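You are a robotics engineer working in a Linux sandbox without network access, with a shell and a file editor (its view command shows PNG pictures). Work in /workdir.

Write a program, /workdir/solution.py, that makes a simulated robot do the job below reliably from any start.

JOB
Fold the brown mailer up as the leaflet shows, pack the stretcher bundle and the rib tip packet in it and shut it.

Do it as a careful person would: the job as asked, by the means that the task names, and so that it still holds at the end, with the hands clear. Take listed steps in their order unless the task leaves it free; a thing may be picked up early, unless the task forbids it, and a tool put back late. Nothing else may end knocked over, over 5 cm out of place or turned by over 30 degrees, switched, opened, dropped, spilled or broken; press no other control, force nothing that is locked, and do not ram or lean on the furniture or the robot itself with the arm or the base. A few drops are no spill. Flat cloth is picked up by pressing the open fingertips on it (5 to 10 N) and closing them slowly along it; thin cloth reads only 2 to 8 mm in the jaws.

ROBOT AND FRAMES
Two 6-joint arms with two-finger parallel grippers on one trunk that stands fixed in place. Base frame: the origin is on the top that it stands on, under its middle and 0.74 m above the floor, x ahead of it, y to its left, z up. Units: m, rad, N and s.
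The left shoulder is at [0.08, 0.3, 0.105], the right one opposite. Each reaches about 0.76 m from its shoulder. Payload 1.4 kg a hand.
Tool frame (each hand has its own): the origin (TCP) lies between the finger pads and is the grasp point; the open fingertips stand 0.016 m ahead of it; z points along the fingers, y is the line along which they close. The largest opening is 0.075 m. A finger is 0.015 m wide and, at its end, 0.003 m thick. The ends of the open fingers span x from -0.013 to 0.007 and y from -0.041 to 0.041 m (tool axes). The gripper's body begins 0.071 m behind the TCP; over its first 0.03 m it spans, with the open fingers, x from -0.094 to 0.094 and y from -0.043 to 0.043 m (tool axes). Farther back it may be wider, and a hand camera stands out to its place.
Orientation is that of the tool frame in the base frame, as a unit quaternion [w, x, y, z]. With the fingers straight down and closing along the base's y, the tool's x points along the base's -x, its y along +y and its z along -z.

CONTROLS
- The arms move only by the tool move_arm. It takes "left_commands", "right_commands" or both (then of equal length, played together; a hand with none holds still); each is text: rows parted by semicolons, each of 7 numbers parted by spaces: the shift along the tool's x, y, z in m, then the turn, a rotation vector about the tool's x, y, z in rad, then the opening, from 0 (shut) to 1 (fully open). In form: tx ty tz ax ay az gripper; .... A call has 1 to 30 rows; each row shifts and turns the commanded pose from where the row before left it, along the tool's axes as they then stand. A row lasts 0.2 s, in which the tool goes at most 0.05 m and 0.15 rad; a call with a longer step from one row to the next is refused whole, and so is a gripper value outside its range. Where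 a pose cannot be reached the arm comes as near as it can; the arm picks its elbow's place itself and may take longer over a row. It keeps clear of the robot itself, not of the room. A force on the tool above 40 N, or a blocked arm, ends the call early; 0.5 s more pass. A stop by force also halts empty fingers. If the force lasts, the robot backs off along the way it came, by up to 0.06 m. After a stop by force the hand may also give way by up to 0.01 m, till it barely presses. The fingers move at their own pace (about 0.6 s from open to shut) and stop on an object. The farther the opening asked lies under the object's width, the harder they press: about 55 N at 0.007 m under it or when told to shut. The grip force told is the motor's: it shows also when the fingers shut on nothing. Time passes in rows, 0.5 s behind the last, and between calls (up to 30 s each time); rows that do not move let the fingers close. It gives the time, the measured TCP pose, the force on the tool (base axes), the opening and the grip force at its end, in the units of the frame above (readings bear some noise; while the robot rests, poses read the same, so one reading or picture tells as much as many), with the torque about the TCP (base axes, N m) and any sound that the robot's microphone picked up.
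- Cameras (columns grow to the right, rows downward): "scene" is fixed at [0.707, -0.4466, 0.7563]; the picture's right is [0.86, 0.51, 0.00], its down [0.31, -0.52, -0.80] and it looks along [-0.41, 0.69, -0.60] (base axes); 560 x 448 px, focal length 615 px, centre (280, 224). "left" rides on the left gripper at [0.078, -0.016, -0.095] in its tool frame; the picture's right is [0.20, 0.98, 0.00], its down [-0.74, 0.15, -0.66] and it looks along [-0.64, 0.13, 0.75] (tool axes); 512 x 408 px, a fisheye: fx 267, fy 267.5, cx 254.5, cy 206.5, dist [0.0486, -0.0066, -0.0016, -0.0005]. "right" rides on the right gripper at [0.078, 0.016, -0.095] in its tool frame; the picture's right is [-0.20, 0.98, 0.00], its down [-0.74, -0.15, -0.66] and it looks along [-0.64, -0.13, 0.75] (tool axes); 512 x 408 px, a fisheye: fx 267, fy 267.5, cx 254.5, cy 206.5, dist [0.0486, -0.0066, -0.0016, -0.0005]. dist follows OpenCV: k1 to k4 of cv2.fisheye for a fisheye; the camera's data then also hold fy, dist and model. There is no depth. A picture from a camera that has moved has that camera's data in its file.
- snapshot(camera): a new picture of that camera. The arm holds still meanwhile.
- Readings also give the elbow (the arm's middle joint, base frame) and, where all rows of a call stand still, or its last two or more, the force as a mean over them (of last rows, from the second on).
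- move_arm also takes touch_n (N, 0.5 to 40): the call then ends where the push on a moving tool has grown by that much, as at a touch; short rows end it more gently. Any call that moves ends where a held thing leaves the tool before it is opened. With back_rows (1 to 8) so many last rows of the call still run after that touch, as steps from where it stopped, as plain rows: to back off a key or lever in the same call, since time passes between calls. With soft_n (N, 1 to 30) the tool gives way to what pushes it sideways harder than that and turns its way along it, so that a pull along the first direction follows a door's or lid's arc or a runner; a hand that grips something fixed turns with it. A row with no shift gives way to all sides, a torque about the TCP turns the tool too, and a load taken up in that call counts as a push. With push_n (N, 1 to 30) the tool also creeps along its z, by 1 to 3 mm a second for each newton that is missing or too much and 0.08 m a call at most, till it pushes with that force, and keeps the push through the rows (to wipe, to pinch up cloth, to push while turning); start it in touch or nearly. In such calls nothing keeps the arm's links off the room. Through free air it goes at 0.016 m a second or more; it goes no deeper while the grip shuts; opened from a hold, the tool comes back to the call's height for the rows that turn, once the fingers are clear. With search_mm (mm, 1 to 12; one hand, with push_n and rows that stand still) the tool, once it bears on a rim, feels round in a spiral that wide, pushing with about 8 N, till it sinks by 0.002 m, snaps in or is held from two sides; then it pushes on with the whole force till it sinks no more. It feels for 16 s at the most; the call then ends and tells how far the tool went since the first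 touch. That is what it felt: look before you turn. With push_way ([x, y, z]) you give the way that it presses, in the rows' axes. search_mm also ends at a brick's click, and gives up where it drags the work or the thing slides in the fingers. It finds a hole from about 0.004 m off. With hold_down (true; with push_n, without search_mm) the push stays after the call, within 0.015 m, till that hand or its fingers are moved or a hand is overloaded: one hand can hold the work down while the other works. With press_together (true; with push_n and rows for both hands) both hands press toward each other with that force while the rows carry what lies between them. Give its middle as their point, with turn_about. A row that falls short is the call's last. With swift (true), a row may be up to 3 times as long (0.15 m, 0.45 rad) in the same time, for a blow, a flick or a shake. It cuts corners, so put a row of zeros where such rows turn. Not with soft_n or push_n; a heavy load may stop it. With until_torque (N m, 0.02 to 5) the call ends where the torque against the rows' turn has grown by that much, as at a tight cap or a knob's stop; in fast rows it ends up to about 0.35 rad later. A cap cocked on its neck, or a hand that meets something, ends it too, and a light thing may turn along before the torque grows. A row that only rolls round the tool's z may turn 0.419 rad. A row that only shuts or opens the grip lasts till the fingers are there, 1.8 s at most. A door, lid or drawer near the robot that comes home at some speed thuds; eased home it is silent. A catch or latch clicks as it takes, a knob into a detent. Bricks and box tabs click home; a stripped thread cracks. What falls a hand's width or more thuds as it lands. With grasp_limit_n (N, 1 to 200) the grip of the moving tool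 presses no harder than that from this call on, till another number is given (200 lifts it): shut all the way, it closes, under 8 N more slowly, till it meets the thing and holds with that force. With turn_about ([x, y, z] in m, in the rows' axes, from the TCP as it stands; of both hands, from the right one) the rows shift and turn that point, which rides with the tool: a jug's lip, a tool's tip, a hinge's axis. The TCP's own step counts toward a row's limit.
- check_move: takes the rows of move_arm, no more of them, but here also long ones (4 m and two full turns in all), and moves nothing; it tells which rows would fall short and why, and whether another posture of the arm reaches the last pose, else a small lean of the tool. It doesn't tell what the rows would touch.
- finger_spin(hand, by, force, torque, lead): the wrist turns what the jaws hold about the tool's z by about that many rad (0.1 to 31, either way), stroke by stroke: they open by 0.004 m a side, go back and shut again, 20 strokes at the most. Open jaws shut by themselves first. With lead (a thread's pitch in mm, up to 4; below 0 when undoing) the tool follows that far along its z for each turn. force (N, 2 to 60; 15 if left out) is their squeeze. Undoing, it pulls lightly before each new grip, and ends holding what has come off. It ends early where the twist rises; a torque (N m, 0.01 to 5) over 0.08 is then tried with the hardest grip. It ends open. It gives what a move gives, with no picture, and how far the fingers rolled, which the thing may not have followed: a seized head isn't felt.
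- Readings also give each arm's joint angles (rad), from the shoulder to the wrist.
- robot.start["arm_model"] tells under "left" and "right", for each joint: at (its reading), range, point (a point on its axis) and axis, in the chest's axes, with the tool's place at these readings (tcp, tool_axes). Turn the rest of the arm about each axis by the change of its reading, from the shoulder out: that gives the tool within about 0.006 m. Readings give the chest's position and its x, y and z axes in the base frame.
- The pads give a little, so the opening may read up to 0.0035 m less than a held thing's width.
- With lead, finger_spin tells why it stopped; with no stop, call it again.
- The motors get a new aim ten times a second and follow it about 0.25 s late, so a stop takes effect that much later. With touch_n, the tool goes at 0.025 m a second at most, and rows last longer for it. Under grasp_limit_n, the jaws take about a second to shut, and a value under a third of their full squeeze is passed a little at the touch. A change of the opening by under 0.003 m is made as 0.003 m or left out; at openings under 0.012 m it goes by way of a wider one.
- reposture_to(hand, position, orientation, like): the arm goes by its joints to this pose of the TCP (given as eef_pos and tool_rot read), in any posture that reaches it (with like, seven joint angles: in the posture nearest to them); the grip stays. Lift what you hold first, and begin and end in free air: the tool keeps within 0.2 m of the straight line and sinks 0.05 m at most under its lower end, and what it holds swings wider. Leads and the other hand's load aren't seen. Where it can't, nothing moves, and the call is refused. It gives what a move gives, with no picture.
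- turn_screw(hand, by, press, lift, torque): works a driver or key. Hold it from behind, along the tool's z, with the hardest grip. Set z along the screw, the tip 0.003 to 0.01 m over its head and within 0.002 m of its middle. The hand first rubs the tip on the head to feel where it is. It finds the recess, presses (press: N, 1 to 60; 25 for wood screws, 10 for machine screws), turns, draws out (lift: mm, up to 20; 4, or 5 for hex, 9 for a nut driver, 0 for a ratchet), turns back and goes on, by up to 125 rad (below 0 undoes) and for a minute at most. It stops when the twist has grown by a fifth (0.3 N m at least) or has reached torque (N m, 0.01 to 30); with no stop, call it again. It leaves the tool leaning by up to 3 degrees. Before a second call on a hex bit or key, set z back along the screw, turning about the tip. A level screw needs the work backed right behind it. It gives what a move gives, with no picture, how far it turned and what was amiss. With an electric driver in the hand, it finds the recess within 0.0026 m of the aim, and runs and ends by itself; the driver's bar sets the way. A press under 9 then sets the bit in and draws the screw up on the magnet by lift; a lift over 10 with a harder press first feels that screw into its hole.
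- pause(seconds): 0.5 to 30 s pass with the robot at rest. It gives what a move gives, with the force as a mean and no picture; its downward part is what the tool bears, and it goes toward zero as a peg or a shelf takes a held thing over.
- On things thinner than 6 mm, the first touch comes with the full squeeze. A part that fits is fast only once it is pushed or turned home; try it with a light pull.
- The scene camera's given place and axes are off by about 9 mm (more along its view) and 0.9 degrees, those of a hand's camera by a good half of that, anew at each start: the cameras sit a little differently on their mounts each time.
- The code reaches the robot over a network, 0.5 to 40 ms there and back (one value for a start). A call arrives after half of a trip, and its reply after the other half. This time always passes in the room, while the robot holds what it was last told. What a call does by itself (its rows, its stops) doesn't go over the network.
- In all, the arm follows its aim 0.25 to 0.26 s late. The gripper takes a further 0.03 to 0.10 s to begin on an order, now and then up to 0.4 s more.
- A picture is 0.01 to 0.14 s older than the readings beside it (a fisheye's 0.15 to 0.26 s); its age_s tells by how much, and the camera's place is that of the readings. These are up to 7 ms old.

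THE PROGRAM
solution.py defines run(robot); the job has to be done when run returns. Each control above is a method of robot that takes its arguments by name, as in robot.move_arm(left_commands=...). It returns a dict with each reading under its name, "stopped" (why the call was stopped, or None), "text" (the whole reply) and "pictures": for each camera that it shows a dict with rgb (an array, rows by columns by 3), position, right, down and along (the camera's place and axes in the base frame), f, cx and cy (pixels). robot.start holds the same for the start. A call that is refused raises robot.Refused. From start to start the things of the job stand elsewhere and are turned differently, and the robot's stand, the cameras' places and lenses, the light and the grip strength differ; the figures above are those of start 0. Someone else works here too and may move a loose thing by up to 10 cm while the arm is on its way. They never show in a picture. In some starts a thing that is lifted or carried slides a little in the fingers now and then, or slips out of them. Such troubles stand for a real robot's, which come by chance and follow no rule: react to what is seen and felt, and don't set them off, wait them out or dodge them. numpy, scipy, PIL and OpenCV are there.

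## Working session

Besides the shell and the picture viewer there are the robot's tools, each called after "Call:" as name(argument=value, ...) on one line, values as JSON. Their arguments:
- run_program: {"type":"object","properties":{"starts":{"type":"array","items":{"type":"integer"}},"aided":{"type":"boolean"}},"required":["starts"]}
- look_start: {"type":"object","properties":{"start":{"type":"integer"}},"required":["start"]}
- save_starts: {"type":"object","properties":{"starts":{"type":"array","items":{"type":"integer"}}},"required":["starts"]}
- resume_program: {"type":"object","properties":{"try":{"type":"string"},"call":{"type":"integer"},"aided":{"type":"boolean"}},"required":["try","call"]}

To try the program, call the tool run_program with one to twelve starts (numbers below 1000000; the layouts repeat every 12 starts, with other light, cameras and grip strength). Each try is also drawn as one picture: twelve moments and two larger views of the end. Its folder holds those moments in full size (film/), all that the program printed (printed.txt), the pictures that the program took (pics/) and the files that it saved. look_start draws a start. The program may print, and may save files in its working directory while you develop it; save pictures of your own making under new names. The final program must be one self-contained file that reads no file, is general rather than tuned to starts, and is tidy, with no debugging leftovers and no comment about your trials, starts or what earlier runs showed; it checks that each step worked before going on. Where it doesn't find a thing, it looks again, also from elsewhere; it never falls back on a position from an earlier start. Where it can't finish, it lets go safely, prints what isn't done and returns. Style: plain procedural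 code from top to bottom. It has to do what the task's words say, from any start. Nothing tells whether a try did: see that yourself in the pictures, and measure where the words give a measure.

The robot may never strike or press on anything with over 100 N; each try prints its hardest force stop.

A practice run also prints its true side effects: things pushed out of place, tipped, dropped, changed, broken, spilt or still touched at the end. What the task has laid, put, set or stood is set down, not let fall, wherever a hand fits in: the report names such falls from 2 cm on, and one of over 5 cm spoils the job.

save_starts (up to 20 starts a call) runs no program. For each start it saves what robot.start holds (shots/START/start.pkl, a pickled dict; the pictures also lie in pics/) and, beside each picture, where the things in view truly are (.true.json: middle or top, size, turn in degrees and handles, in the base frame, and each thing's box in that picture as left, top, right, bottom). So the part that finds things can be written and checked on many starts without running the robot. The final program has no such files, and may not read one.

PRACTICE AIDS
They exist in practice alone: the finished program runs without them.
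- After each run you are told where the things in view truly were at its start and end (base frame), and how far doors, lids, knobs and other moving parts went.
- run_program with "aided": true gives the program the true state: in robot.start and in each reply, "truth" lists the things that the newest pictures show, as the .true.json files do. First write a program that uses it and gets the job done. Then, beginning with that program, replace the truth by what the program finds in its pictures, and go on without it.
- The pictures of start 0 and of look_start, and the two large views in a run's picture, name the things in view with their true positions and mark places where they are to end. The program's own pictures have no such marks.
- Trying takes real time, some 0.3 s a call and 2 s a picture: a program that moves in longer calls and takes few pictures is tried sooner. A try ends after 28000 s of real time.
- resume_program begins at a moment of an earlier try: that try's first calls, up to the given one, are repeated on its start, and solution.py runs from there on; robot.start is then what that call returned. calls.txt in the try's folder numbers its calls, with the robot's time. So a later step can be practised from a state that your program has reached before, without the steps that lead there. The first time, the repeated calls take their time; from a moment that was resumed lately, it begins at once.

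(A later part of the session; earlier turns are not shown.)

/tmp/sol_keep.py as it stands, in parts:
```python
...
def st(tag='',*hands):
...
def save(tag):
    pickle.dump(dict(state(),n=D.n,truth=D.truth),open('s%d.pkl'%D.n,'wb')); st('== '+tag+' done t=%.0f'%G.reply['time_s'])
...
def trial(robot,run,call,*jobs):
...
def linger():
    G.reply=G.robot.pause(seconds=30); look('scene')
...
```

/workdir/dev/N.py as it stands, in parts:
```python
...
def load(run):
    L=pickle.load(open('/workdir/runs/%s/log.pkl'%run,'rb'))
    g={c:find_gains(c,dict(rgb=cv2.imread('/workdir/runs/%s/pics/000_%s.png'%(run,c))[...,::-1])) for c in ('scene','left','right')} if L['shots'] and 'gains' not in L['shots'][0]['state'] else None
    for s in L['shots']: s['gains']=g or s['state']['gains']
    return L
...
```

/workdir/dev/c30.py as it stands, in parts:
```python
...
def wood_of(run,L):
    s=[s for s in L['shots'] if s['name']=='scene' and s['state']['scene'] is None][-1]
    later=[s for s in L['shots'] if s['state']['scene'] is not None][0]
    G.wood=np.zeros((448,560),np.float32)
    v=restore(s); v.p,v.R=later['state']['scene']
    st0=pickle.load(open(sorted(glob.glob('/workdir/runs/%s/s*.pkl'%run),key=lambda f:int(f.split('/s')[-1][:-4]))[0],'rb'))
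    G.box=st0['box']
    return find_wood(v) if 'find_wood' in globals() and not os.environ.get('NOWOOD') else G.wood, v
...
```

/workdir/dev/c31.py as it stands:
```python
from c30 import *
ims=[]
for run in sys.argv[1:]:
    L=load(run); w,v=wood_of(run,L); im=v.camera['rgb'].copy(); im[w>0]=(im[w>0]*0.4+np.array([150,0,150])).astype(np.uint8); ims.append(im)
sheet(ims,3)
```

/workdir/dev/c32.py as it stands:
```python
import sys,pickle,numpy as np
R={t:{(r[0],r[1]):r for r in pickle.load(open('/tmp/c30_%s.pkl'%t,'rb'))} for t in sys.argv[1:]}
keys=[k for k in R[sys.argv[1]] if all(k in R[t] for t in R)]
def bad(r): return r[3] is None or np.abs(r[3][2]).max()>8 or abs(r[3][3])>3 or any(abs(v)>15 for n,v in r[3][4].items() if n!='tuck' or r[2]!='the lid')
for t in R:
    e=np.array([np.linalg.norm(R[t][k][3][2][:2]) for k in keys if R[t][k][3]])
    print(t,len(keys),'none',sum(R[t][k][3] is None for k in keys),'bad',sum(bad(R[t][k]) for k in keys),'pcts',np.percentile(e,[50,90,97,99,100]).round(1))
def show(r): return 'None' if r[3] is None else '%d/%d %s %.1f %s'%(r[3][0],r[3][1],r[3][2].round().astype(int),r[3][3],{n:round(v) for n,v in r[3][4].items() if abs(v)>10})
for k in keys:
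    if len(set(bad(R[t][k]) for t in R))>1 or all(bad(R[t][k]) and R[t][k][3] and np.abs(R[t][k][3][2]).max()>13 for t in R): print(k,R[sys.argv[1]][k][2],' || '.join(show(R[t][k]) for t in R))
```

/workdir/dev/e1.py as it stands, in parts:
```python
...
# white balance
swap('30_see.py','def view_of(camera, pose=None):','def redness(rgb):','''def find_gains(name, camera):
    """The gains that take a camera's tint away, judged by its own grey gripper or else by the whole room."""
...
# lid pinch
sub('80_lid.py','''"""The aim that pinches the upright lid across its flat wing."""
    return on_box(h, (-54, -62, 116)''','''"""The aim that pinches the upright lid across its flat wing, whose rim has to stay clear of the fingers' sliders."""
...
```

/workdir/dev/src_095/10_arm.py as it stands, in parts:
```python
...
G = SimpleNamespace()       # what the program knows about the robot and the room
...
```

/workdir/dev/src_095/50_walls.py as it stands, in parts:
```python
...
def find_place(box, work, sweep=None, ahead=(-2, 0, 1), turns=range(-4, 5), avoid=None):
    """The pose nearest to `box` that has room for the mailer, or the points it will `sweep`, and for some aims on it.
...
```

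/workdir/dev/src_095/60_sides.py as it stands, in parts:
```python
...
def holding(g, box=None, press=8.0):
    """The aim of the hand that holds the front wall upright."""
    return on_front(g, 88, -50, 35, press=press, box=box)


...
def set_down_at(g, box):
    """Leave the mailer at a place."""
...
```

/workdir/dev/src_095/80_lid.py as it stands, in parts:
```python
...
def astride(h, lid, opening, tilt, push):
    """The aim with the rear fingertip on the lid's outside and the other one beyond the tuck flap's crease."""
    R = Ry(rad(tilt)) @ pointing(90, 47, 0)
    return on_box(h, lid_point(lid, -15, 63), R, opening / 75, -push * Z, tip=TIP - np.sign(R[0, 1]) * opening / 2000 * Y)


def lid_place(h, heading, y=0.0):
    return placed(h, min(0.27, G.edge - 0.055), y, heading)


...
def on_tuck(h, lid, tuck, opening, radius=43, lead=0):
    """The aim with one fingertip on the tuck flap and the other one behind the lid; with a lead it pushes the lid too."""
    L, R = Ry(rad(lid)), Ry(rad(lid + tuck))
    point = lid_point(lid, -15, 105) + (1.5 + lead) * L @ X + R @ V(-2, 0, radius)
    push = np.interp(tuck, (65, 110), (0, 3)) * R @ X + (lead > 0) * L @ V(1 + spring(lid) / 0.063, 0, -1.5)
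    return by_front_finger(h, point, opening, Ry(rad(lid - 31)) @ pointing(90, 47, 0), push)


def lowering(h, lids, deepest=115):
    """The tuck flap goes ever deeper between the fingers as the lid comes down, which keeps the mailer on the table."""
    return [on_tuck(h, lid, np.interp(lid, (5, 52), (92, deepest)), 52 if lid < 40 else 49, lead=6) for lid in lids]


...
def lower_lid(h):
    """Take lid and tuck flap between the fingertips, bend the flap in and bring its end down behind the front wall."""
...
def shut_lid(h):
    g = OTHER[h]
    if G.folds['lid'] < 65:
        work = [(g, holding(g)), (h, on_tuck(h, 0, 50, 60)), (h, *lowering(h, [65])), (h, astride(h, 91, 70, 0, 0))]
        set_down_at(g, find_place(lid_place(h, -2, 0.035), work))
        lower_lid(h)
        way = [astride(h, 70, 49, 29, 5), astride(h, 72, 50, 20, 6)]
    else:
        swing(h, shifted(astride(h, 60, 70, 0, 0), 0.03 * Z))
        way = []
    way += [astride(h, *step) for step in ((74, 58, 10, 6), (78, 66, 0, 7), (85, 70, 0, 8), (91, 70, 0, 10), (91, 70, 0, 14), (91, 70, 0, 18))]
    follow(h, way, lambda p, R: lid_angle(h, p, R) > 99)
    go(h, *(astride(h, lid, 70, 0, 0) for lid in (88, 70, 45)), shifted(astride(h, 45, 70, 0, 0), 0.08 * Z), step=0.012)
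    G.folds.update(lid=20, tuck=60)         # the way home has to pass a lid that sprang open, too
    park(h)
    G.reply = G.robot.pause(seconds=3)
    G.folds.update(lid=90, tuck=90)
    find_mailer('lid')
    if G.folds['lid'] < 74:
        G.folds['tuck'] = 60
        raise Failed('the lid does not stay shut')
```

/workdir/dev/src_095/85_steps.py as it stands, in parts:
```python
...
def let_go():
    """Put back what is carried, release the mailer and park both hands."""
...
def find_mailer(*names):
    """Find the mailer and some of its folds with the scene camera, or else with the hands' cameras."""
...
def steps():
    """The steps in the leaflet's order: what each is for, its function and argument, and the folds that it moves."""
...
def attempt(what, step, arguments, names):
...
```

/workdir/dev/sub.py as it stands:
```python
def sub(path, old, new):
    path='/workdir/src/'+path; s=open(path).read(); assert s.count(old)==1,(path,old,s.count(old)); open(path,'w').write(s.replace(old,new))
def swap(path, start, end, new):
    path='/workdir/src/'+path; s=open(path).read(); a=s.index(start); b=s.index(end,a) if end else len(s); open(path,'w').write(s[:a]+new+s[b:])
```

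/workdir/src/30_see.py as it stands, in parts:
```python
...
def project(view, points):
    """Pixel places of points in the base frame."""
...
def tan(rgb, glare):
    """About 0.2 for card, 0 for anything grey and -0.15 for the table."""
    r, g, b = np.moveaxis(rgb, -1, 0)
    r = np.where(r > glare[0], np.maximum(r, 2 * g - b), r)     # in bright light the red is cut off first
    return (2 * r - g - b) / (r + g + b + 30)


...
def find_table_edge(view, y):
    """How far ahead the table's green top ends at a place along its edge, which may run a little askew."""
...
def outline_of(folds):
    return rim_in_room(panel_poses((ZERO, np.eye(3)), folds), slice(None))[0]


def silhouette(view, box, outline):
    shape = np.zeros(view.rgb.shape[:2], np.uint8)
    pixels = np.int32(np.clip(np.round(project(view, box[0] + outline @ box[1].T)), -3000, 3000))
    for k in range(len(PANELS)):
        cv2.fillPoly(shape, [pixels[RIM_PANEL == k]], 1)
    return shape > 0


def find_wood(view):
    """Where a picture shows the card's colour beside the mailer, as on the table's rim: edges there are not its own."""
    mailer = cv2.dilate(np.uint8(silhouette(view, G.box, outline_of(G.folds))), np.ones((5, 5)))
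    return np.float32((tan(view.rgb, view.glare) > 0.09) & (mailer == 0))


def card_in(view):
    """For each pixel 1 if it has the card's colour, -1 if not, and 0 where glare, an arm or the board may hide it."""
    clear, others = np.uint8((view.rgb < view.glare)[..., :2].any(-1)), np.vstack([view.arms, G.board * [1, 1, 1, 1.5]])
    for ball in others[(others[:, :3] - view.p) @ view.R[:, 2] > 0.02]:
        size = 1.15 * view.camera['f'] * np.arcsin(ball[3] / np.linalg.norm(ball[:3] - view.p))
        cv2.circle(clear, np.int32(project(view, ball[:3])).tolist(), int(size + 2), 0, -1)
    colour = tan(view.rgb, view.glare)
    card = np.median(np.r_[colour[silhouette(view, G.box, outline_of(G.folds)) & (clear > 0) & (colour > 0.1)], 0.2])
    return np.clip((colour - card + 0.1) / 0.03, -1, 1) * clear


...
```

```bash
cd /workdir; cat src/70_goods.py; sed -n 88,240p src/60_sides.py
```

```text
# ---------------------------------------------------------------- the goods

# Each good's size and that of its coloured mark (m), its x in the mailer (mm), and the hand's lean as it lays it there.
Good = namedtuple('Good', 'size mark place lean')
GOODS = {'rib tip packet': Good(V(0.07, 0.045, 0.019), V(0.07, 0.018), -19, 13),
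         'stretcher bundle': Good(V(0.144, 0.022, 0.018), V(0.058, 0.022), 23, -5)}
BOARD = 0.009


def patches(strength, levels):
    """The outlines of what stands out in a map, for several ideas of how much it has to."""
    for level in levels:
        shown = cv2.morphologyEx(np.uint8(strength > level), cv2.MORPH_CLOSE, np.ones((5, 5)))
        yield from cv2.findContours(shown, cv2.RETR_EXTERNAL, cv2.CHAIN_APPROX_SIMPLE)[0]


def spot_good(name, view, floor=BOARD):
    """A good's pose, from its mark: the packet's red stripe or the bundle's yellow band. None if it does not show."""
    size, mark = GOODS[name][:2]
    top, cell, packet = floor + size[2], 0.0015, 'packet' in name
    rgb, points = from_above(view, top, cell)
    r, g, b = np.moveaxis(rgb, -1, 0) / (rgb.sum(-1) + 30)
    strength = (r - g) * (r - g > 2 * (g - b)) if packet else (g - b - 0.03) * (r - g > -0.02)
    in_plain_view = (unit(view.p - points)[..., 2] > 0.4) & (points[..., 0] < G.edge + 0.02) & (points[..., 0] > -0.08)
    best = (1, None)
    for contour in patches(strength * in_plain_view, (0.11, 0.135, 0.16, 0.19, 0.23)):
        m = cv2.moments(cv2.convexHull(contour))
        if m['m00'] * cell ** 2 < mark.prod() / 3:
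            continue
        spread, axes = np.linalg.eigh(np.array([[m['mu02'], m['mu11']], [m['mu11'], m['mu20']]]) / m['m00'])
        middle = points[0, 0] + cell * V(m['m01'], m['m10'], 0) / m['m00']
        B = Rz(np.arctan2(axes[1, 1], axes[0, 1]))
        flank = 0 if packet else size[2] * (view.p - middle) @ B[:, 1] / (view.p - middle)[2]
        misfit = np.linalg.norm(cell * (np.sqrt(12 * spread[::-1]) + 1) - mark - V(0, abs(flank))) / 0.018

        # Beside the stripe lies a white label, and on both sides of the band the black rods.
        beside = np.array([(x, s * 0.02, 0) if packet else (s * 0.05, x / 8, 0) for s in (1, -1) for x in (-0.025, 0.025)])
        near, own = (sample(view.rgb, project(view, middle + spots[None] @ B.T))[0] for spots in (beside, 0.4 * beside * X))
        tint = (np.ptp(near, axis=1) / (near.max(1) + 20)).reshape(2, 2).mean(1)
        light = near.sum(1).reshape(2, 2).mean(1) / (own.sum(1).mean() + 1)
        alike = tint.min() < 0.3 and light[tint.argmin()] > 0.95 if packet else light.min() < 0.55 and light.max() < 0.9
        if alike and misfit < best[0] and middle[0] < G.edge - 0.005:
            aside = np.sign(tint[1] - tint[0]) * (size[1] - mark[1]) if packet else -flank
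            best = misfit, (middle + aside / 2 * B[:, 1] - size[2] / 2 * Z, B)
    return best[1]


def lookouts():
    """Hands and aims from which the whole table in front of the robot can be searched."""
    return [(h, Aim(*for_hand(h, V(x, y, 0.15), downward(heading, 5)), 1.0))
            for x, y, heading in ((0.26, -0.5, -45), (0.12, -0.53, -90), (0.27, -0.15, 140)) for h in SIDE]


def search_good(name):
    """Find a good with the scene camera, or else with the hands' cameras."""
    seen = spot_good(name, look('scene'))
    for h, aim in lookouts():
        if not seen and clearance(h, ik(h, aim.p, aim.R), 1.0, things_in_the_way()) > 0.01:
            swing(h, aim)
            seen = spot_good(name, look(h)) or spot_good(name, look('scene'))
            park(h)
    if not seen:
        raise Failed('the %s is nowhere to be seen' % name)
    G.goods[name] = seen


def find_goods():
    """Find the goods, and by them their board."""
    for name in GOODS:
        search_good(name)
    a, b = (pose[0] * [1, 1, 0] for pose in G.goods.values())
    along = unit(b - a)
    G.board = np.array([(*(p + side * np.cross(Z, along) + BOARD / 2 * Z), BOARD / 2)
                        for p in np.linspace(a - 0.035 * along, b + 0.086 * along, 22) for side in np.linspace(-0.05, 0.05, 9)])


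# How a hand takes a good: its pitch (degrees), its place along the good and the open fingers' gap on either side (m).
Hold = namedtuple('Hold', 'pitch along gap')


def gripping(pose, hold, grip=None):
    """The aim that holds a good across its width, the fingertips just above its underside."""
    c, B = pose
    R = B @ Ry(rad(180 - hold.pitch))
    return Aim(c + B @ V(hold.along, 0, -0.007) - R @ TIP, R, grip)


def opening_for(name, hold):
    return min(1.0, (GOODS[name].size[1] + 2 * hold.gap) / 0.075)


def plate_room(h, aim):
    """How much more room than the robot asks for the open fingers have beside their arm's base plate."""
    p, R = fk(h, orders(h, aim))
    fingers = p + np.outer((-1, 1), (0.004 + 0.0375 * aim.grip) * R[:, 1]) - foot(h) * [1, 1, 0] - 0.028 * Z
    return np.linalg.norm(np.maximum(np.abs(fingers) - (0.01, 0.065, 0), 0), axis=1).min() - 0.062


def packed_pose(name, way):
    """The pose in which a good meets the mailer's floor, its length pointing to the left (1) or right (-1)."""
    (size, _, x, lean), (c, B) = GOODS[name], G.box
    point = V(x / 1000, -way * (0.072 - size[0] / 2) / 2, CARD + size[2] / 2 + size[1] / 2 * abs(sind(lean)))
    return c + B @ point, B @ Ry(rad(lean)) @ Rz(rad(90 * way))


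def picking(h, pose, hold):
    """The balls that an arm fills on its way down to a good."""
    aim = gripping(pose, hold)
    return np.vstack([fine_balls(h, ik(h, aim.p + height * Z, aim.R), 1.0) for height in (0, 0.04, 0.085)])


def best_grip(name, obstacles, like=None):
    """The hand, its hold on a good and the way round to lay it that leave the arm most room.

    With `like`, a hand and its aim, only that hand counts, and only turned about as it is there."""
    (c, B), found = G.goods[name], []
    places = [(0, 0), (10, 0), (20, 0)]
    if 'bundle' in name:
        places += [(0, -0.03), (12, -0.03), (5, -0.015), (20, 0.015), (25, 0.03)]
    holds = [Hold(*place, gap) for place in places for gap in (0.015, 0.011, 0.007)]
    for h, turn, hold, way in itertools.product(SIDE, (0, np.pi), holds, (1, -1)):
        pose = c, B @ Rz(turn)
        aims = gripping(pose, hold, opening_for(name, hold)), gripping(packed_pose(name, way), hold)
        if like and (h != like[0] or aims[0].R[:, 1] @ like[1].R[:, 1] < 0):
            continue
        spare = [room(h, shifted(aim, height * Z)) for aim in aims for height in (0, 0.085)]
        spare += [3 * gap(picking(h, pose, hold), obstacles) - 0.02, 3 * plate_room(h, aims[0]) - 0.005]
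        found.append((min(*spare, 0.05) - abs(hold.along) / 4 - abs(hold.pitch - 12) / 3000 + hold.gap, h, pose, hold, way))
    return max(found, key=lambda f: f[0])[1:]


def packing_place():
    """Where the mailer is in easy reach, and out of the way of the hand that picks up a good."""
    g = OTHER[G.first]
    hands = np.vstack([picking(*best_grip(name, G.board - V(0, 0, 1, 0))[:3]) for name in G.goods])
    return find_place(lid_place(G.first, -15), [(g, holding(g))], avoid=hands)


def hover_over(name):
    """Bring a hand over a good and look, until the best grip on what it sees is right below."""
    h, pose, hold, way = best_grip(name, mailer_balls())
    for _ in range(6):
        before, aim = h, gripping(pose, hold, 1.0)
        swing(h, shifted(aim, 0.07 * Z))
        seen = spot_good(name, look(h))
        if seen:
            G.goods[name] = seen
        else:
            park(h)
            search_good(name)
        near = seen and np.linalg.norm(seen[0] - pose[0]) < 0.012 and abs(seen[1][:, 0] @ pose[1][:, 0]) > cosd(10)
        h, pose, hold, way = best_grip(name, mailer_balls(), (h, aim) if near else None)
        if near:
            return h, pose, hold, way
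        if h != before:
            park(before)
    raise Failed('no hand could get over the %s' % name)


def is_held(h, name):
    return abs(width(h) - GOODS[name].size[1] + 0.001) < 0.006


def pick_up(h, name, pose, hold):
    """Feel for what the good lies on, grip it just above that and lift it."""
    aim = gripping(pose, hold, opening_for(name, hold))
    set_grip(h, aim.grip)
    go(h, shifted(aim, 0.025 * Z), step=0.02)
    aim = shifted(aim, np.clip(G.aim[h].p - tool(h)[0], -0.006, 0.006) * [1, 1, 0])
    aim = shifted(aim, max(0, 0.002 - plate_room(h, aim)) * unit((aim.p - foot(h)) * [1, 1, 0]))
    go(h, shifted(aim, 0.015 * Z), shifted(aim, -0.009 * Z), step=0.008)
    st('down', h)
    rise = tool(h)[0][2] - aim.p[2]
    if rise < 0.008:
        go(h, shifted(aim, (rise + 0.002) * Z))
        set_grip(h, 0, grasp_limit_n=30)
    if rise >= 0.008 or not is_held(h, name):
        set_grip(h, aim.grip)
    G.carried = h, name, G.aim[h]
    go(h, shifted(G.aim[h], 0.085 * Z), step=0.02)
    return is_held(h, name)


def as_held(h, name, hold):
    """Look whether a good has slid along between the fingers, and give the hold as it is now."""
    p, R = tool(h)
    seen = spot_good(name, look(h), (p + R @ TIP)[2] - 0.003)
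    along = (p + R @ TIP - seen[0]) @ R @ Ry(rad(hold.pitch - 180)) @ X if seen else hold.along
    print('   along %.0f of %.0f' % (1000 * along, 1000 * hold.along), bool(seen))  # dbg
    if abs(along - hold.along) < 0.012:
        return hold
    if abs(along) > 0.035:
        raise Failed('the %s has slid in the fingers' % name)
    return hold._replace(along=along)


def lay_in(h, name, hold, way):
    """Carry a good over the mailer, lower it to the floor and let go."""
    aim = gripping(packed_pose(name, way), hold)
    swing(h, backed(aim, 0.1), GOODS[name].size[0] / 2 + abs(hold.along))
    if not is_held(h, name):
        return
    hold = as_held(h, name, hold)
    sight(h)
    aim = gripping(packed_pose(name, way), hold)
    go(h, backed(aim, 0.06), step=0.015)
    aim = shifted(aim, (G.aim[h].p - tool(h)[0]) * [1, 1, 0])
    go(h, shifted(aim, -0.003 * Z), step=0.01)
    st('laid', h)
    set_grip(h, (width(h) + 0.008) / 0.075)
    go(h, backed(aim, 0.09), step=0.015)


def is_packed(name):
    (c, B), (p, R), size = G.box, G.goods[name], GOODS[name].size
    middle = np.abs(B.T @ (p - c))
    reach = middle + np.abs(B.T @ R) @ size / 2
    print('reach', reach.round(3), (B.T @ (p - c)).round(3))  # dbg
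    return middle[0] < 0.047 and reach[0] < 0.072 and reach[1] < 0.096


def finger_room(name):
    """How much room the other good leaves for the open fingers beside this one, up to what they need."""
    (c, B), reach = G.goods[name], GOODS[name].size[1] / 2 + 0.016
    fingers = np.array([(*(c + side * reach * B[:, 1]), 0.004) for side in (-1, 1)])
    return min([0.004] + [gap(fingers, good_balls(other)) for other in G.goods if other != name])


def pack_good():
    """Pack one more good: the packet first, unless the bundle lies in the fingers' way."""
    view = look('scene')
    G.goods = {name: spot_good(name, view) or pose for name, pose in G.goods.items()}
    set_down_at(OTHER[G.first], packing_place())
    for _ in range(5):
        name = max(G.goods, key=finger_room)
        h, pose, hold, way = hover_over(name)
        dbg_good(name, h, hold, way, pose)  # dbg
        if name == max(G.goods, key=finger_room) and pick_up(h, name, pose, hold):
            lay_in(h, name, hold, way)
        G.carried = None
        set_grip(h, G.grip[h] or 0.5, grasp_limit_n=200)
        seen = spot_good(name, look(h), CARD)
        G.goods[name] = seen or pose
        park(h)
        if not seen:
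            search_good(name)
        observe()
        if is_packed(name):
            del G.goods[name]
            return
    raise Failed('the %s could not be laid in the mailer' % name)


def side_place(h):
    """Where a hand can fold the ears and the flap on its own side."""
    box = placed(h, min(0.26, G.edge - 0.08), *((0.09, 10) if h == G.first else (0.03, 15)))
    aims = [beside(h, ear_way(h, wall)[k], out, out / 3) for wall in ('front', 'back') for k, out in ((0, 70), (0, 0), (4, 70), (4, 0), (8, 0))]
    aims += [beside(h, roll_aim(h, *SCOOP[k]), 0, up) for k, up in ((0, 45), (0, 0), (9, 0), (-1, 0))]
    return find_place(box, [(OTHER[h], holding(OTHER[h]))] + [(h, aim) for aim in aims])


def fold_ears(h):
    hold_at(OTHER[h], side_place(h))
    fold_ear(h, 'front')
    fold_ear(h, 'back')
    park(h)
    if h == G.first:
        G.folds['back'] = 56
    expect({h + ' front ear': 90, h + ' back ear': 90})


def lift_flap(h):
    """Get under the side flap while the other hand tips the mailer, and curl it, so that it stays up by itself."""
    g, G.heard = OTHER[h], ''
    if min(G.folds[h + ' front ear'], G.folds[h + ' back ear']) < 60:
        fold_ears(h)
    hold_at(g, side_place(h))
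    swing(h, beside(h, roll_aim(h, *SCOOP[0]), 0, 45))
    level = G.box
    sight(h)
    way = [roll_aim(h, *point) for point in SCOOP]
    go(g, holding(g, level, 0), holding(g, rolled(h, level, 17, 141 if h == G.first else 101), 0.5), step=0.015)
    st('rolled', g)
    go(h, *way[:2], step=0.015)
    go(g, holding(g, level), step=0.015)
    st('level', h, g)
    go(h, *way[2:-1], step=0.013)
    st('curl', h)
    go(h, *way[8:5:-1], way[-1], step=0.015)
    park(h)
    G.folds[h + ' top'] = 30
    expect({h + ' outer': 48})


def tip_on_box(h):
    """Where the middle between the fingertips is in the mailer's frame (mm), written for the right hand."""
    (p, R), (c, B) = tool(h), G.box
    return for_hand(h, 1000 * B.T @ (p + R @ TIP - c), R)[0]


def on_wall(h, y, z, opening, push=0):
    """The aim with the fingers astride a side wall."""
    return roll_aim(h, 3, y + opening / 2, z, opening, 90, 7, 0, -push)


def squeeze(h):
    """Squeeze the inner wall upright. Its tabs scrape over the floor and stick, so the grip is eased and renewed."""
    go(h, on_wall(h, -96, 31, 0), step=0.01)
    for _ in range(6):
        set_grip(h, 0, grasp_limit_n=200)
        st('squeezed %.0fN' % G.reply[h + '_gripper_force'], h)
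        if width(h) < 0.011:
            return
        set_grip(h, 0, grasp_limit_n=8)
        st('eased %.0fN' % G.reply[h + '_gripper_force'], h)


def seat_tabs(h):
    """Squeeze the side wall and rub it down with a light grip, until its tabs click."""
    for _ in range(4):
        squeeze(h)
        wall = tip_on_box(h)[1]
        set_grip(h, 0, grasp_limit_n=13)
        for push in (23, 30):
            if 'click' not in G.heard and width(h) < 0.012:
                go(h, *[on_wall(h, wall, 28, 0, push)] * 2, step=0.005)
                st('rubbed %.0fN' % G.reply[h + '_gripper_force'], h)
        go(h, on_wall(h, wall, 28, 0), step=0.01)
        set_grip(h, 0.22, grasp_limit_n=200)
        st('opened', h)
        if 'click' in G.heard:
            break
    go(h, on_wall(h, wall, 31, 23), on_wall(h, wall, 88, 24), step=0.02)


def on_far_ear(h, angle, grip=None, press=0.0):
    """The aim that pinches the hand's own back ear from above, with the back wall at `angle`."""
    up, inward = V(-cosd(angle), 0, sind(angle)), V(sind(angle), 0, cosd(angle))
    R = frame(sind(39) * Y - cosd(39) * up, inward)
    return on_box(h, V(-54, -126, 1.5) + 44 * up, R, grip, -press * Z, np.cross(0.035 * Y - 0.042 * up, -press * Z))


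def roll_way(h):
    return [roll_aim(h, *point) for point in (OVER if G.folds[h + ' inner'] < 40 else OVER_CURLED) + DOWN]


def rolling_work(h):
    way = roll_way(h)
    return [(h, aim) for aim in (backed(way[0], 0.03), *way[::3], on_wall(h, -96, 28, 0, 30))]


def square_back(g):
    """Hold the back wall upright, since its ear would else keep the first side wall from clicking home."""
    work = [(g, holding(g)), (g, backed(on_far_ear(g, 55), 0.06)), (g, on_far_ear(g, 88)), *rolling_work(OTHER[g])]
    set_down_at(g, find_place(placed(g, min(0.28, G.edge - 0.04), -0.035, 27), work))
    take(g, lambda: on_far_ear(g, G.folds['back'], 0.5), 'back', distance=0.06)
    G.holder = g
    go(g, *(on_far_ear(g, a, press=6) for a in np.linspace(G.folds['back'], 89, 4)), step=0.015)
    st('square', g)
    G.folds['back'] = 87
    observe()


def roll_flap(h):
    """Roll the side flap over the ears, until the fingers stand astride the wall."""
    g = OTHER[h]
    if h == G.first:
        square_back(g)
    else:
        hold_at(g, find_place(side_place(h), [(g, holding(g)), *rolling_work(h)]))
    swing(h, backed(roll_way(h)[0], 0.03))
    sight(h)
    way = roll_way(h)
    go(h, *way[:4], step=0.013)
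    st('over', h)
    go(h, *way[4:9], step=0.01)
    st('astride', h)
    follow(h, way[8:])
    if tip_on_box(h)[2] > 45:
        raise Failed('the fingers did not get astride the side wall')
    G.folds[h + ' outer'] = 90
    if h != G.first:
        leave(g)


def lock_side(h):
    """Roll the side flap in and press its tabs home."""
    if 'click' not in G.heard:
        roll_flap(h)
        G.folds.update({h + ' outer': 51, h + ' top': 52, h + ' inner': 63})
        seat_tabs(h)
        if 'click' not in G.heard:
            raise Failed('the side wall did not click home')
    G.folds.update({h + ' outer': 90, h + ' top': 83, h + ' inner': 97, 'back': 88})
    park(h)
    if G.holder:
        leave(G.holder)
    observe()
```

```bash
sleep 560; cat /tmp/c32.txt
```

```text
(no output)
```

```bash
for i in $(seq 56); do if pgrep -f c30.py >/dev/null; then sleep 10; fi; done; cat /tmp/c32.txt
```

```text
old 798 none 0 bad 52 pcts [  2.4   6.1  10.2  18.7 121.3]
wood 798 none 0 bad 37 pcts [  2.3   5.9   9.3  10.3 121.3]
('095_start122', 311) the left wing 199/231 [9 2 0] 1.9 {} || 189/207 [8 2 0] 1.8 {}
('095_start133', 194) the right ears 146/219 [10  3  0] -4.0 {} || 182/225 [-1  2  0] -0.5 {}
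('095_start133', 208) the right ears 147/250 [19  1  0] -8.1 {} || 207/234 [0 1 0] 0.4 {}
('095_start133', 210) the right flap 142/257 [14  1  0] -5.3 {} || 203/232 [0 1 0] -0.4 {}
('095_start133', 219) the right flap 230/291 [6 0 0] -3.4 {} || 240/277 [ 6 -3  0] -2.7 {}
('095_start97', 302) the second good 260/342 [10  4  0] -1.8 {} || 226/283 [6 4 0] -1.2 {}
('095_start97', 308) the tuck flap 189/271 [12  3  0] -1.4 {} || 156/213 [8 3 0] -1.1 {}
('095_start97', 312) the tuck flap 247/331 [12  5  0] -2.0 {} || 225/283 [7 4 0] -1.4 {}
('095_start97', 331) the tuck flap 304/388 [11  3  0] -1.7 {} || 244/316 [6 2 0] -0.1 {}
('095_start97', 365) the lid 229/292 [24  4  0] -0.7 {} || 232/253 [-1  2  0] -0.7 {}
('095_start97', 369) the lid 284/363 [25  4  0] -1.3 {} || 293/335 [1 2 0] -0.2 {}
('095_start97', 372) the lid 251/331 [25  4  0] -1.1 {} || 210/271 [18  4  0] 1.9 {}
('095_start97', 381) the lid 126/177 [19  1  0] -1.3 {'tuck': 27} || 53/87 [34 -1  0] -7.6 {'lid': 11, 'tuck': 27}
('095_start97', 398) the lid 232/304 [23  3  0] -0.5 {'lid': 21} || 196/217 [2 3 0] -0.0 {}
('095_start97', 401) the lid 241/319 [22  3  0] -0.7 {'lid': 20} || 218/232 [1 3 0] -0.2 {}
('091_start61', 319) the tuck flap 221/279 [10  3  0] -0.9 {} || 235/268 [-1  1  0] -0.6 {}
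('091_start61', 367) the lid 129/148 [29 -1  0] -0.8 {'lid': -14} || 78/94 [4 0 0] -1.0 {}
('091_start65', 405) the second good 217/294 [ -32 -117  -82] -6.4 {} || 217/294 [ -32 -117  -82] -6.4 {}
```

```bash
cd /workdir/dev && python3 - <<'E'
from sub import *
swap('30_see.py','def find_wood(view):','def card_in(view):','''def find_wood(view):
    """Where the table's rim, or anything else of the card's colour, shows in a picture: edges there mislead."""
    mailer = cv2.dilate(np.uint8(silhouette(view, G.box, outline_of(G.folds))), np.ones((5, 5)))
    wood = np.float32((tan(view.rgb, view.glare) > 0.09) & (mailer == 0))
    rim = np.array([(find_table_edge(view, y), y, z) for y, z in ((-0.3, 0), (0.3, 0), (0.3, -0.04), (-0.3, -0.04))])
    return cv2.fillPoly(wood, [np.int32(np.round(project(view, rim)))], 1)


''')
sub('80_lid.py',"""    if G.folds['lid'] < 65:
        work = [(g, holding(g)), (h, on_tuck(h, 0, 50, 60)), (h, *lowering(h, [65])), (h, astride(h, 91, 70, 0, 0))]
        set_down_at(g, find_place(lid_place(h, -2, 0.035), work))
        lower_lid(h)
""","""    if G.folds['lid'] < 25:         # farther down, the lid keeps the other hand from the front wall
        work = [(g, holding(g)), (h, on_tuck(h, 0, 50, 60)), (h, *lowering(h, [65])), (h, astride(h, 91, 70, 0, 0))]
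        set_down_at(g, find_place(lid_place(h, -2, 0.035), work))
    if G.folds['lid'] < 65:
        lower_lid(h)
""")
E
python3 c31.py 095_start97 095_start120 095_start122 095_start126 095_start65 095_start70; python3 c30.py band '095_start97' '095_start133' '095_start70' '095_start65' '095_start122' '091_start61' '091_start85' '095_start120' && python3 c32.py wood band
```

```text
wood 303 none 0 bad 35 pcts [ 2.3  8.5 10.1 10.9 34.3]
band 303 none 0 bad 34 pcts [ 2.2  8.5 10.1 10.8 34.9]
('095_start122', 303) the left wing 185/230 [ 8 -1  0] 2.1 {} || 178/206 [ 8 -1  0] 2.1 {}
('095_start97', 372) the lid 210/271 [18  4  0] 1.9 {} || 268/305 [1 2 0] 0.2 {}
('095_start97', 381) the lid 53/87 [34 -1  0] -7.6 {'lid': 11, 'tuck': 27} || 53/66 [35 -2  0] -7.1 {'lid': 11, 'tuck': 27}
('091_start85', 380) the lid 126/134 [0 2 0] -0.6 {'tuck': -14} || 42/54 [-7  6  0] -7.1 {'tuck': -14}
```

View /workdir/pics/m.png

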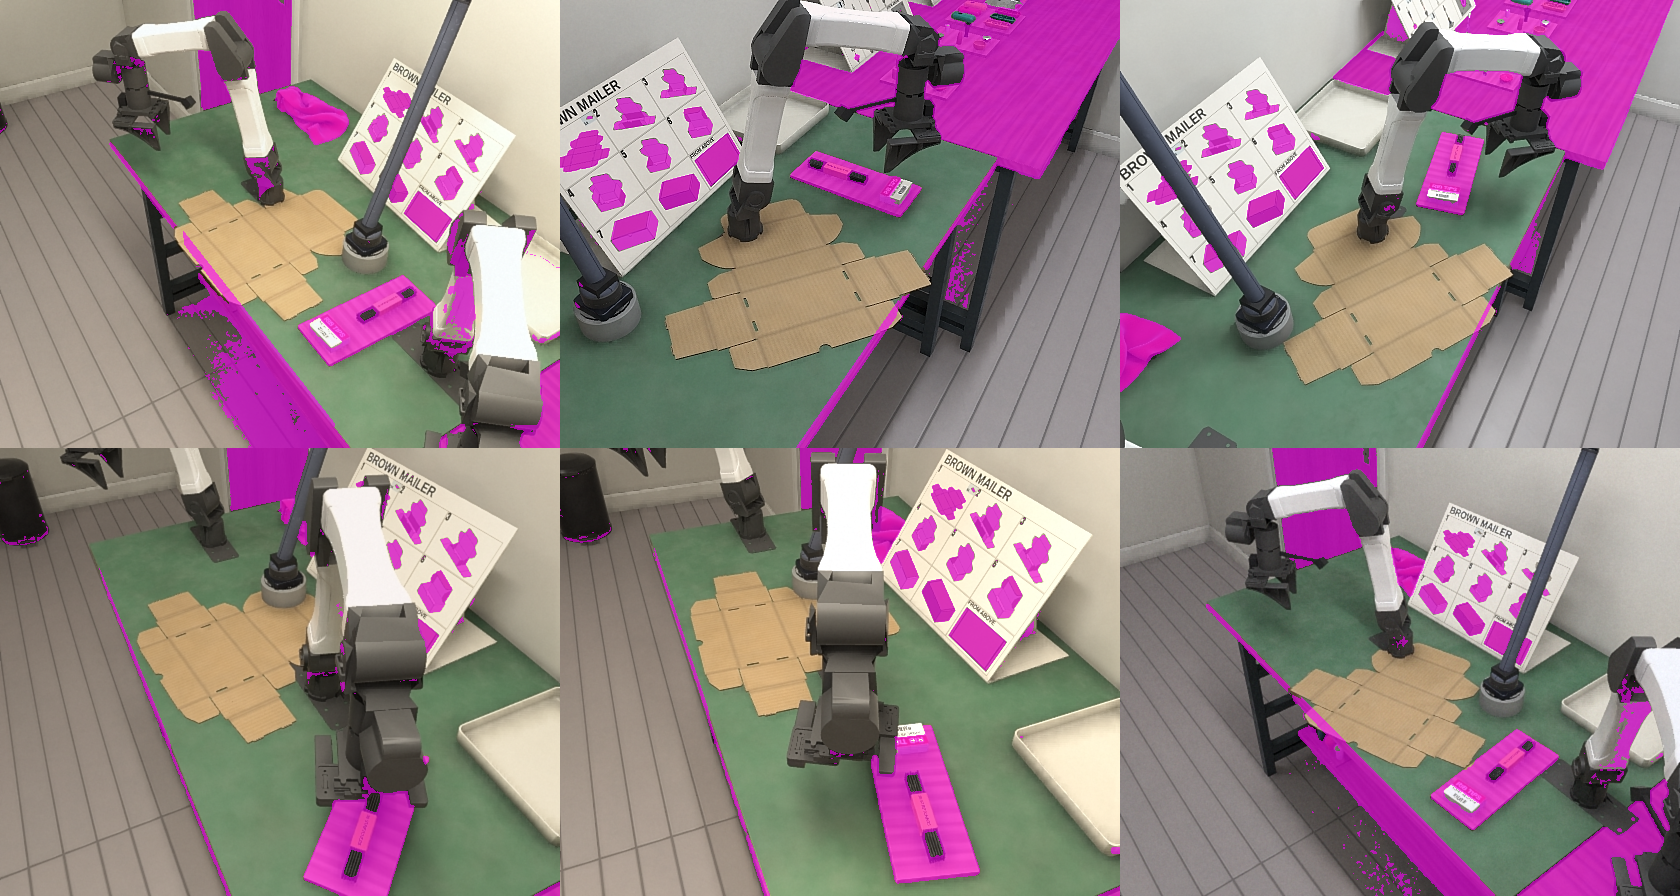

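```bash
cd /workdir/dev && python3 - <<'E'
from sub import *
sub('30_see.py',"for y, z in ((-0.3, 0), (0.3, 0), (0.3, -0.04), (-0.3, -0.04))])","for y, z in ((-0.3, -0.015), (0.3, -0.015), (0.3, -0.04), (-0.3, -0.04))])")
E
python3 c30.py band2 '095_start97' '095_start133' '095_start70' '095_start142' '091_start61' '091_start85' '091_start109' '091_start118' && python3 c32.py old wood band2
```

```text
old 274 none 0 bad 18 pcts [ 2.   4.4 15.7 25.  28.9]
wood 274 none 0 bad 4 pcts [ 1.9  3.7  6.5  9.2 34.3]
band2 274 none 0 bad 3 pcts [ 1.9  3.7  5.8  8.2 34.5]
('095_start133', 194) the right ears 146/219 [10  3  0] -4.0 {} || 182/225 [-1  2  0] -0.5 {} || 178/220 [-2  2  0] -0.5 {}
('095_start133', 208) the right ears 147/250 [19  1  0] -8.1 {} || 207/234 [0 1 0] 0.4 {} || 194/227 [0 1 0] 0.4 {}
('095_start133', 210) the right flap 142/257 [14  1  0] -5.3 {} || 203/232 [0 1 0] -0.4 {} || 189/225 [0 1 0] -0.4 {}
('095_start133', 219) the right flap 230/291 [6 0 0] -3.4 {} || 240/277 [ 6 -3  0] -2.7 {} || 234/273 [ 5 -2  0] -2.9 {}
('095_start97', 302) the second good 260/342 [10  4  0] -1.8 {} || 226/283 [6 4 0] -1.2 {} || 225/282 [6 4 0] -1.1 {}
('095_start97', 308) the tuck flap 189/271 [12  3  0] -1.4 {} || 156/213 [8 3 0] -1.1 {} || 157/210 [7 3 0] -1.1 {}
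('095_start97', 312) the tuck flap 247/331 [12  5  0] -2.0 {} || 225/283 [7 4 0] -1.4 {} || 223/285 [7 4 0] -1.3 {}
('095_start97', 331) the tuck flap 304/388 [11  3  0] -1.7 {} || 244/316 [6 2 0] -0.1 {} || 241/314 [5 2 0] -0.1 {}
('095_start97', 365) the lid 229/292 [24  4  0] -0.7 {} || 232/253 [-1  2  0] -0.7 {} || 232/251 [-1  2  0] -0.7 {}
('095_start97', 369) the lid 284/363 [25  4  0] -1.3 {} || 293/335 [1 2 0] -0.2 {} || 291/336 [1 2 0] -0.2 {}
('095_start97', 372) the lid 251/331 [25  4  0] -1.1 {} || 210/271 [18  4  0] 1.9 {} || 268/305 [1 2 0] 0.3 {}
('095_start97', 381) the lid 126/177 [19  1  0] -1.3 {'tuck': 27} || 53/87 [34 -1  0] -7.6 {'lid': 11, 'tuck': 27} || 55/72 [34 -1  0] -7.1 {'tuck': 27}
('095_start97', 398) the lid 232/304 [23  3  0] -0.5 {'lid': 21} || 196/217 [2 3 0] -0.0 {} || 198/219 [1 2 0] -0.1 {}
('095_start97', 401) the lid 241/319 [22  3  0] -0.7 {'lid': 20} || 218/232 [1 3 0] -0.2 {} || 218/232 [1 3 0] -0.2 {}
('091_start61', 319) the tuck flap 221/279 [10  3  0] -0.9 {} || 235/268 [-1  1  0] -0.6 {} || 235/268 [-1  1  0] -0.6 {}
('091_start61', 367) the lid 129/148 [29 -1  0] -0.8 {'lid': -14} || 78/94 [4 0 0] -1.0 {} || 78/94 [4 0 0] -1.0 {}
```

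```bash
cd /workdir/dev && python3 - <<'E'
from c30 import *
L=load('095_start97'); w,v=wood_of('095_start97',L); np.save('/workdir/dev/wood97.npy',w)
E
cat > x2.py <<'E'
def v1():
    G.wood=np.load('/workdir/dev/wood97.npy'); G.folds.update(lid=90,tuck=90); find_mailer('lid'); st('FAILED'); G.folds['tuck']=60
    let_go(); find_mailer('lid','tuck')
    attempt(*steps()[13]); linger(); st('== end')
def run(robot): trial(robot,'095_start97',397,v1)
E
cd .. && dev/mk dev/x2.py; sed -n 392,400p runs/095_start97/calls.txt | cut -c1-150
```

```text
392 899.5 s move_arm
393 900.2 s move_arm
394 903.5 s move_arm
395 911.0 s move_arm
396 911.8 s move_arm
397 915.3 s pause
398 915.3 s snapshot
399 917.7 s reposture_to
400 918.4 s reposture_to
```

Call:
resume_program(try="095_start97", call=397, aided=true)

```text
start 97: the program crashed; ended at 915 s after 0 calls; force stops 0; side effects: none; picture: runs/096_start97/film.png
truly, at the start (base frame, m): brown mailer middle [0.209, -0.174, 0.002], turned 92.0 degrees; stretcher bundle middle [0.059, 0.146, 0.018], turned -179.0 degrees; brown mailer inside top [0.205, -0.174, 0.003], turned 92.0 degrees; rib tip packet middle [0.202, 0.144, 0.019], turned 92.0 degrees; brown mailer left front ear middle [0.298, -0.292, 0.002], turned to -0.0 degrees (shut 90.0, open 0.0); brown mailer front wall middle [0.294, -0.171, 0.002], turned to -0.0 degrees (shut 90.0, open 0.0); brown mailer left outer wall middle [0.214, -0.306, 0.002], turned to -0.0 degrees (shut 90.0, open 0.0); brown mailer left wall top middle [0.215, -0.341, 0.002], turned to 0.0 degrees (shut 90.0, open 0.0); brown mailer left inner wall middle [0.216, -0.375, 0.002], turned to 0.0 degrees (shut 90.0, open 0.0); brown mailer left back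 ear middle [0.129, -0.298, 0.002], turned to 0.0 degrees (shut 90.0, open 0.0); brown mailer right front ear middle [0.289, -0.05, 0.002], turned to -0.0 degrees (shut 90.0, open 0.0); brown mailer back wall middle [0.124, -0.177, 0.002], turned to -0.0 degrees (shut 90.0, open 0.0); brown mailer right outer wall middle [0.205, -0.041, 0.002], turned to -0.0 degrees (shut 90.0, open 0.0); goods board middle [0.104, 0.146, 0.005], turned 89.0 degrees; brown mailer left lid wing middle [0.044, -0.292, 0.002], turned to 0.0 degrees (shut 90.0, open 0.0); brown mailer right back ear middle [0.121, -0.055, 0.002], turned to 0.0 degrees (shut 90.0, open 0.0)
truly, at the end (base frame, m): brown mailer middle [0.257, -0.034, 0.002], turned 91.0 degrees; stretcher bundle middle [0.281, -0.033, 0.012], turned 92.0 degrees; brown mailer inside top [0.253, -0.034, 0.003], turned 91.0 degrees; rib tip packet middle [0.237, -0.061, 0.013], turned 94.0 degrees; goods board middle [0.104, 0.148, 0.005], turned 90.0 degrees
truly, parts that move: brown mailer left front ear turns from 90 (shut) to 0 (open) degrees: -0 at the start, -26.2 to 172 on the way, 89.5 at the end; brown mailer front wall turns from 90 (shut) to 0 (open) degrees: -0 at the start, -3 to 147.4 on the way, 90.9 at the end; brown mailer left outer wall turns from 90 (shut) to 0 (open) degrees: -0 at the start, -1 to 90.4 on the way, 89.6 at the end; brown mailer left wall top turns from 90 (shut) to 0 (open) degrees: 0 at the start, 0 to 99.4 on the way, 82.3 at the end; brown mailer left inner wall turns from 90 (shut) to 0 (open) degrees: 0 at the start, 0 to 105.1 on the way, 97 at the end; brown mailer left back ear turns from 90 (shut) to 0 (open) degrees: 0 at the start, -10.4 to 172 on the way, 89.5 at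 the end; brown mailer right front ear turns from 90 (shut) to 0 (open) degrees: -0 at the start, -26.2 to 172 on the way, 89.5 at the end; brown mailer back wall turns from 90 (shut) to 0 (open) degrees: -0 at the start, -0.2 to 142.1 on the way, 91.2 at the end
Traceback (most recent call last):
  File "solution.py", line 2192, in run
    def run(robot): trial(robot,'095_start97',397,v1)
                    ~~~~~^^^^^^^^^^^^^^^^^^^^^^^^^^^^
  File "solution.py", line 2183, in trial
    robot=Spy(robot); rewind(robot,run,call); D.live=True; D.tag='trial'
                      ~~~~~~^^^^^^^^^^^^^^^^
  File "solution.py", line 2173, in rewind
    G.robot=Still(); f=_locate(*s['obs'])
                       ~~~~~~~^^^^^^^^^^^
  File "solution.py", line 850, in locate
    h, view = camera if camera in SIDE else None, look(camera)
                                                  ~~~~^^^^^^^^
  File "solution.py", line 585, in look
    return view_of(camera, G.scene, G.gains[name])
  File "solution.py", line 578, in view_of
    wood=G.wood * ('dist' not in camera),
         ^^^^^^
AttributeError: 'types.SimpleNamespace' object has no attribute 'wood'. Did you mean: 'goods'?
```

```bash
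cd /workdir && sed -i "s/^def run(robot): trial/def run(robot): G.wood=np.load('\/workdir\/dev\/wood97.npy'); trial/" dev/x2.py && dev/mk dev/x2.py
```

```text
(no output)
```

Call:
resume_program(try="095_start97", call=397, aided=true)

```text
start 97: the program ran to its end; ended at 1098 s after 93 calls; force stops 0; side effects: none; picture: runs/097_start97/film.png
truly, at the start (base frame, m): brown mailer middle [0.209, -0.174, 0.002], turned 92.0 degrees; stretcher bundle middle [0.059, 0.146, 0.018], turned -179.0 degrees; brown mailer inside top [0.205, -0.174, 0.003], turned 92.0 degrees; rib tip packet middle [0.202, 0.144, 0.019], turned 92.0 degrees; brown mailer left front ear middle [0.298, -0.292, 0.002], turned to -0.0 degrees (shut 90.0, open 0.0); brown mailer front wall middle [0.294, -0.171, 0.002], turned to -0.0 degrees (shut 90.0, open 0.0); brown mailer left outer wall middle [0.214, -0.306, 0.002], turned to -0.0 degrees (shut 90.0, open 0.0); brown mailer left wall top middle [0.215, -0.341, 0.002], turned to 0.0 degrees (shut 90.0, open 0.0); brown mailer left inner wall middle [0.216, -0.375, 0.002], turned to 0.0 degrees (shut 90.0, open 0.0); brown mailer left back ear middle [0.129, -0.298, 0.002], turned to 0.0 degrees (shut 90.0, open 0.0); brown mailer right front ear middle [0.289, -0.05, 0.002], turned to -0.0 degrees (shut 90.0, open 0.0); brown mailer back wall middle [0.124, -0.177, 0.002], turned to -0.0 degrees (shut 90.0, open 0.0); brown mailer right outer wall middle [0.205, -0.041, 0.002], turned to -0.0 degrees (shut 90.0, open 0.0); goods board middle [0.104, 0.146, 0.005], turned 89.0 degrees; brown mailer left lid wing middle [0.044, -0.292, 0.002], turned to 0.0 degrees (shut 90.0, open 0.0); brown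 mailer right back ear middle [0.121, -0.055, 0.002], turned to 0.0 degrees (shut 90.0, open 0.0)
truly, at the end (base frame, m): brown mailer middle [0.133, -0.1, 0.002], turned 135.0 degrees; stretcher bundle middle [0.156, -0.079, 0.012], turned 136.0 degrees; rib tip packet middle [0.141, -0.134, 0.013], turned 139.0 degrees; brown mailer left wall top middle [0.203, -0.168, 0.065], turned to 82.6 degrees (shut 90.0, open 0.0); brown mailer left outer wall middle [0.205, -0.171, 0.033], turned to 89.6 degrees (shut 90.0, open 0.0); brown mailer left inner wall middle [0.2, -0.166, 0.034], turned to 96.7 degrees (shut 90.0, open 0.0); goods board middle [0.104, 0.148, 0.005], turned 90.0 degrees; brown mailer back wall middle [0.096, -0.138, 0.033], turned to 91.2 degrees (shut 90.0, open 0.0); brown mailer lid middle [0.126, -0.107, 0.095], turned to 53.5 degrees (shut 90.0, open 0.0)
truly, parts that move: brown mailer left front ear turns from 90 (shut) to 0 (open) degrees: -0 at the start, -0 to -0 on the way, -0 at the end; brown mailer front wall turns from 90 (shut) to 0 (open) degrees: -0 at the start, -0 to 91.2 on the way, 90.9 at the end; brown mailer left outer wall turns from 90 (shut) to 0 (open) degrees: -0 at the start, -0 to 89.6 on the way, 89.6 at the end; brown mailer left wall top turns from 90 (shut) to 0 (open) degrees: 0 at the start, 0 to 82.6 on the way, 82.6 at the end; brown mailer left inner wall turns from 90 (shut) to 0 (open) degrees: 0 at the start, 0 to 96.9 on the way, 96.7 at the end; brown mailer left back ear turns from 90 (shut) to 0 (open) degrees: 0 at the start, 0 to 0 on the way, 0 at the end; brown mailer right front ear turns from 90 (shut) to 0 (open) degrees: -0 at the start, -0 to 89.5 on the way, 89.5 at the end; brown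 mailer back wall turns from 90 (shut) to 0 (open) degrees: -0 at the start, -0 to 91.2 on the way, 91.2 at the end
```

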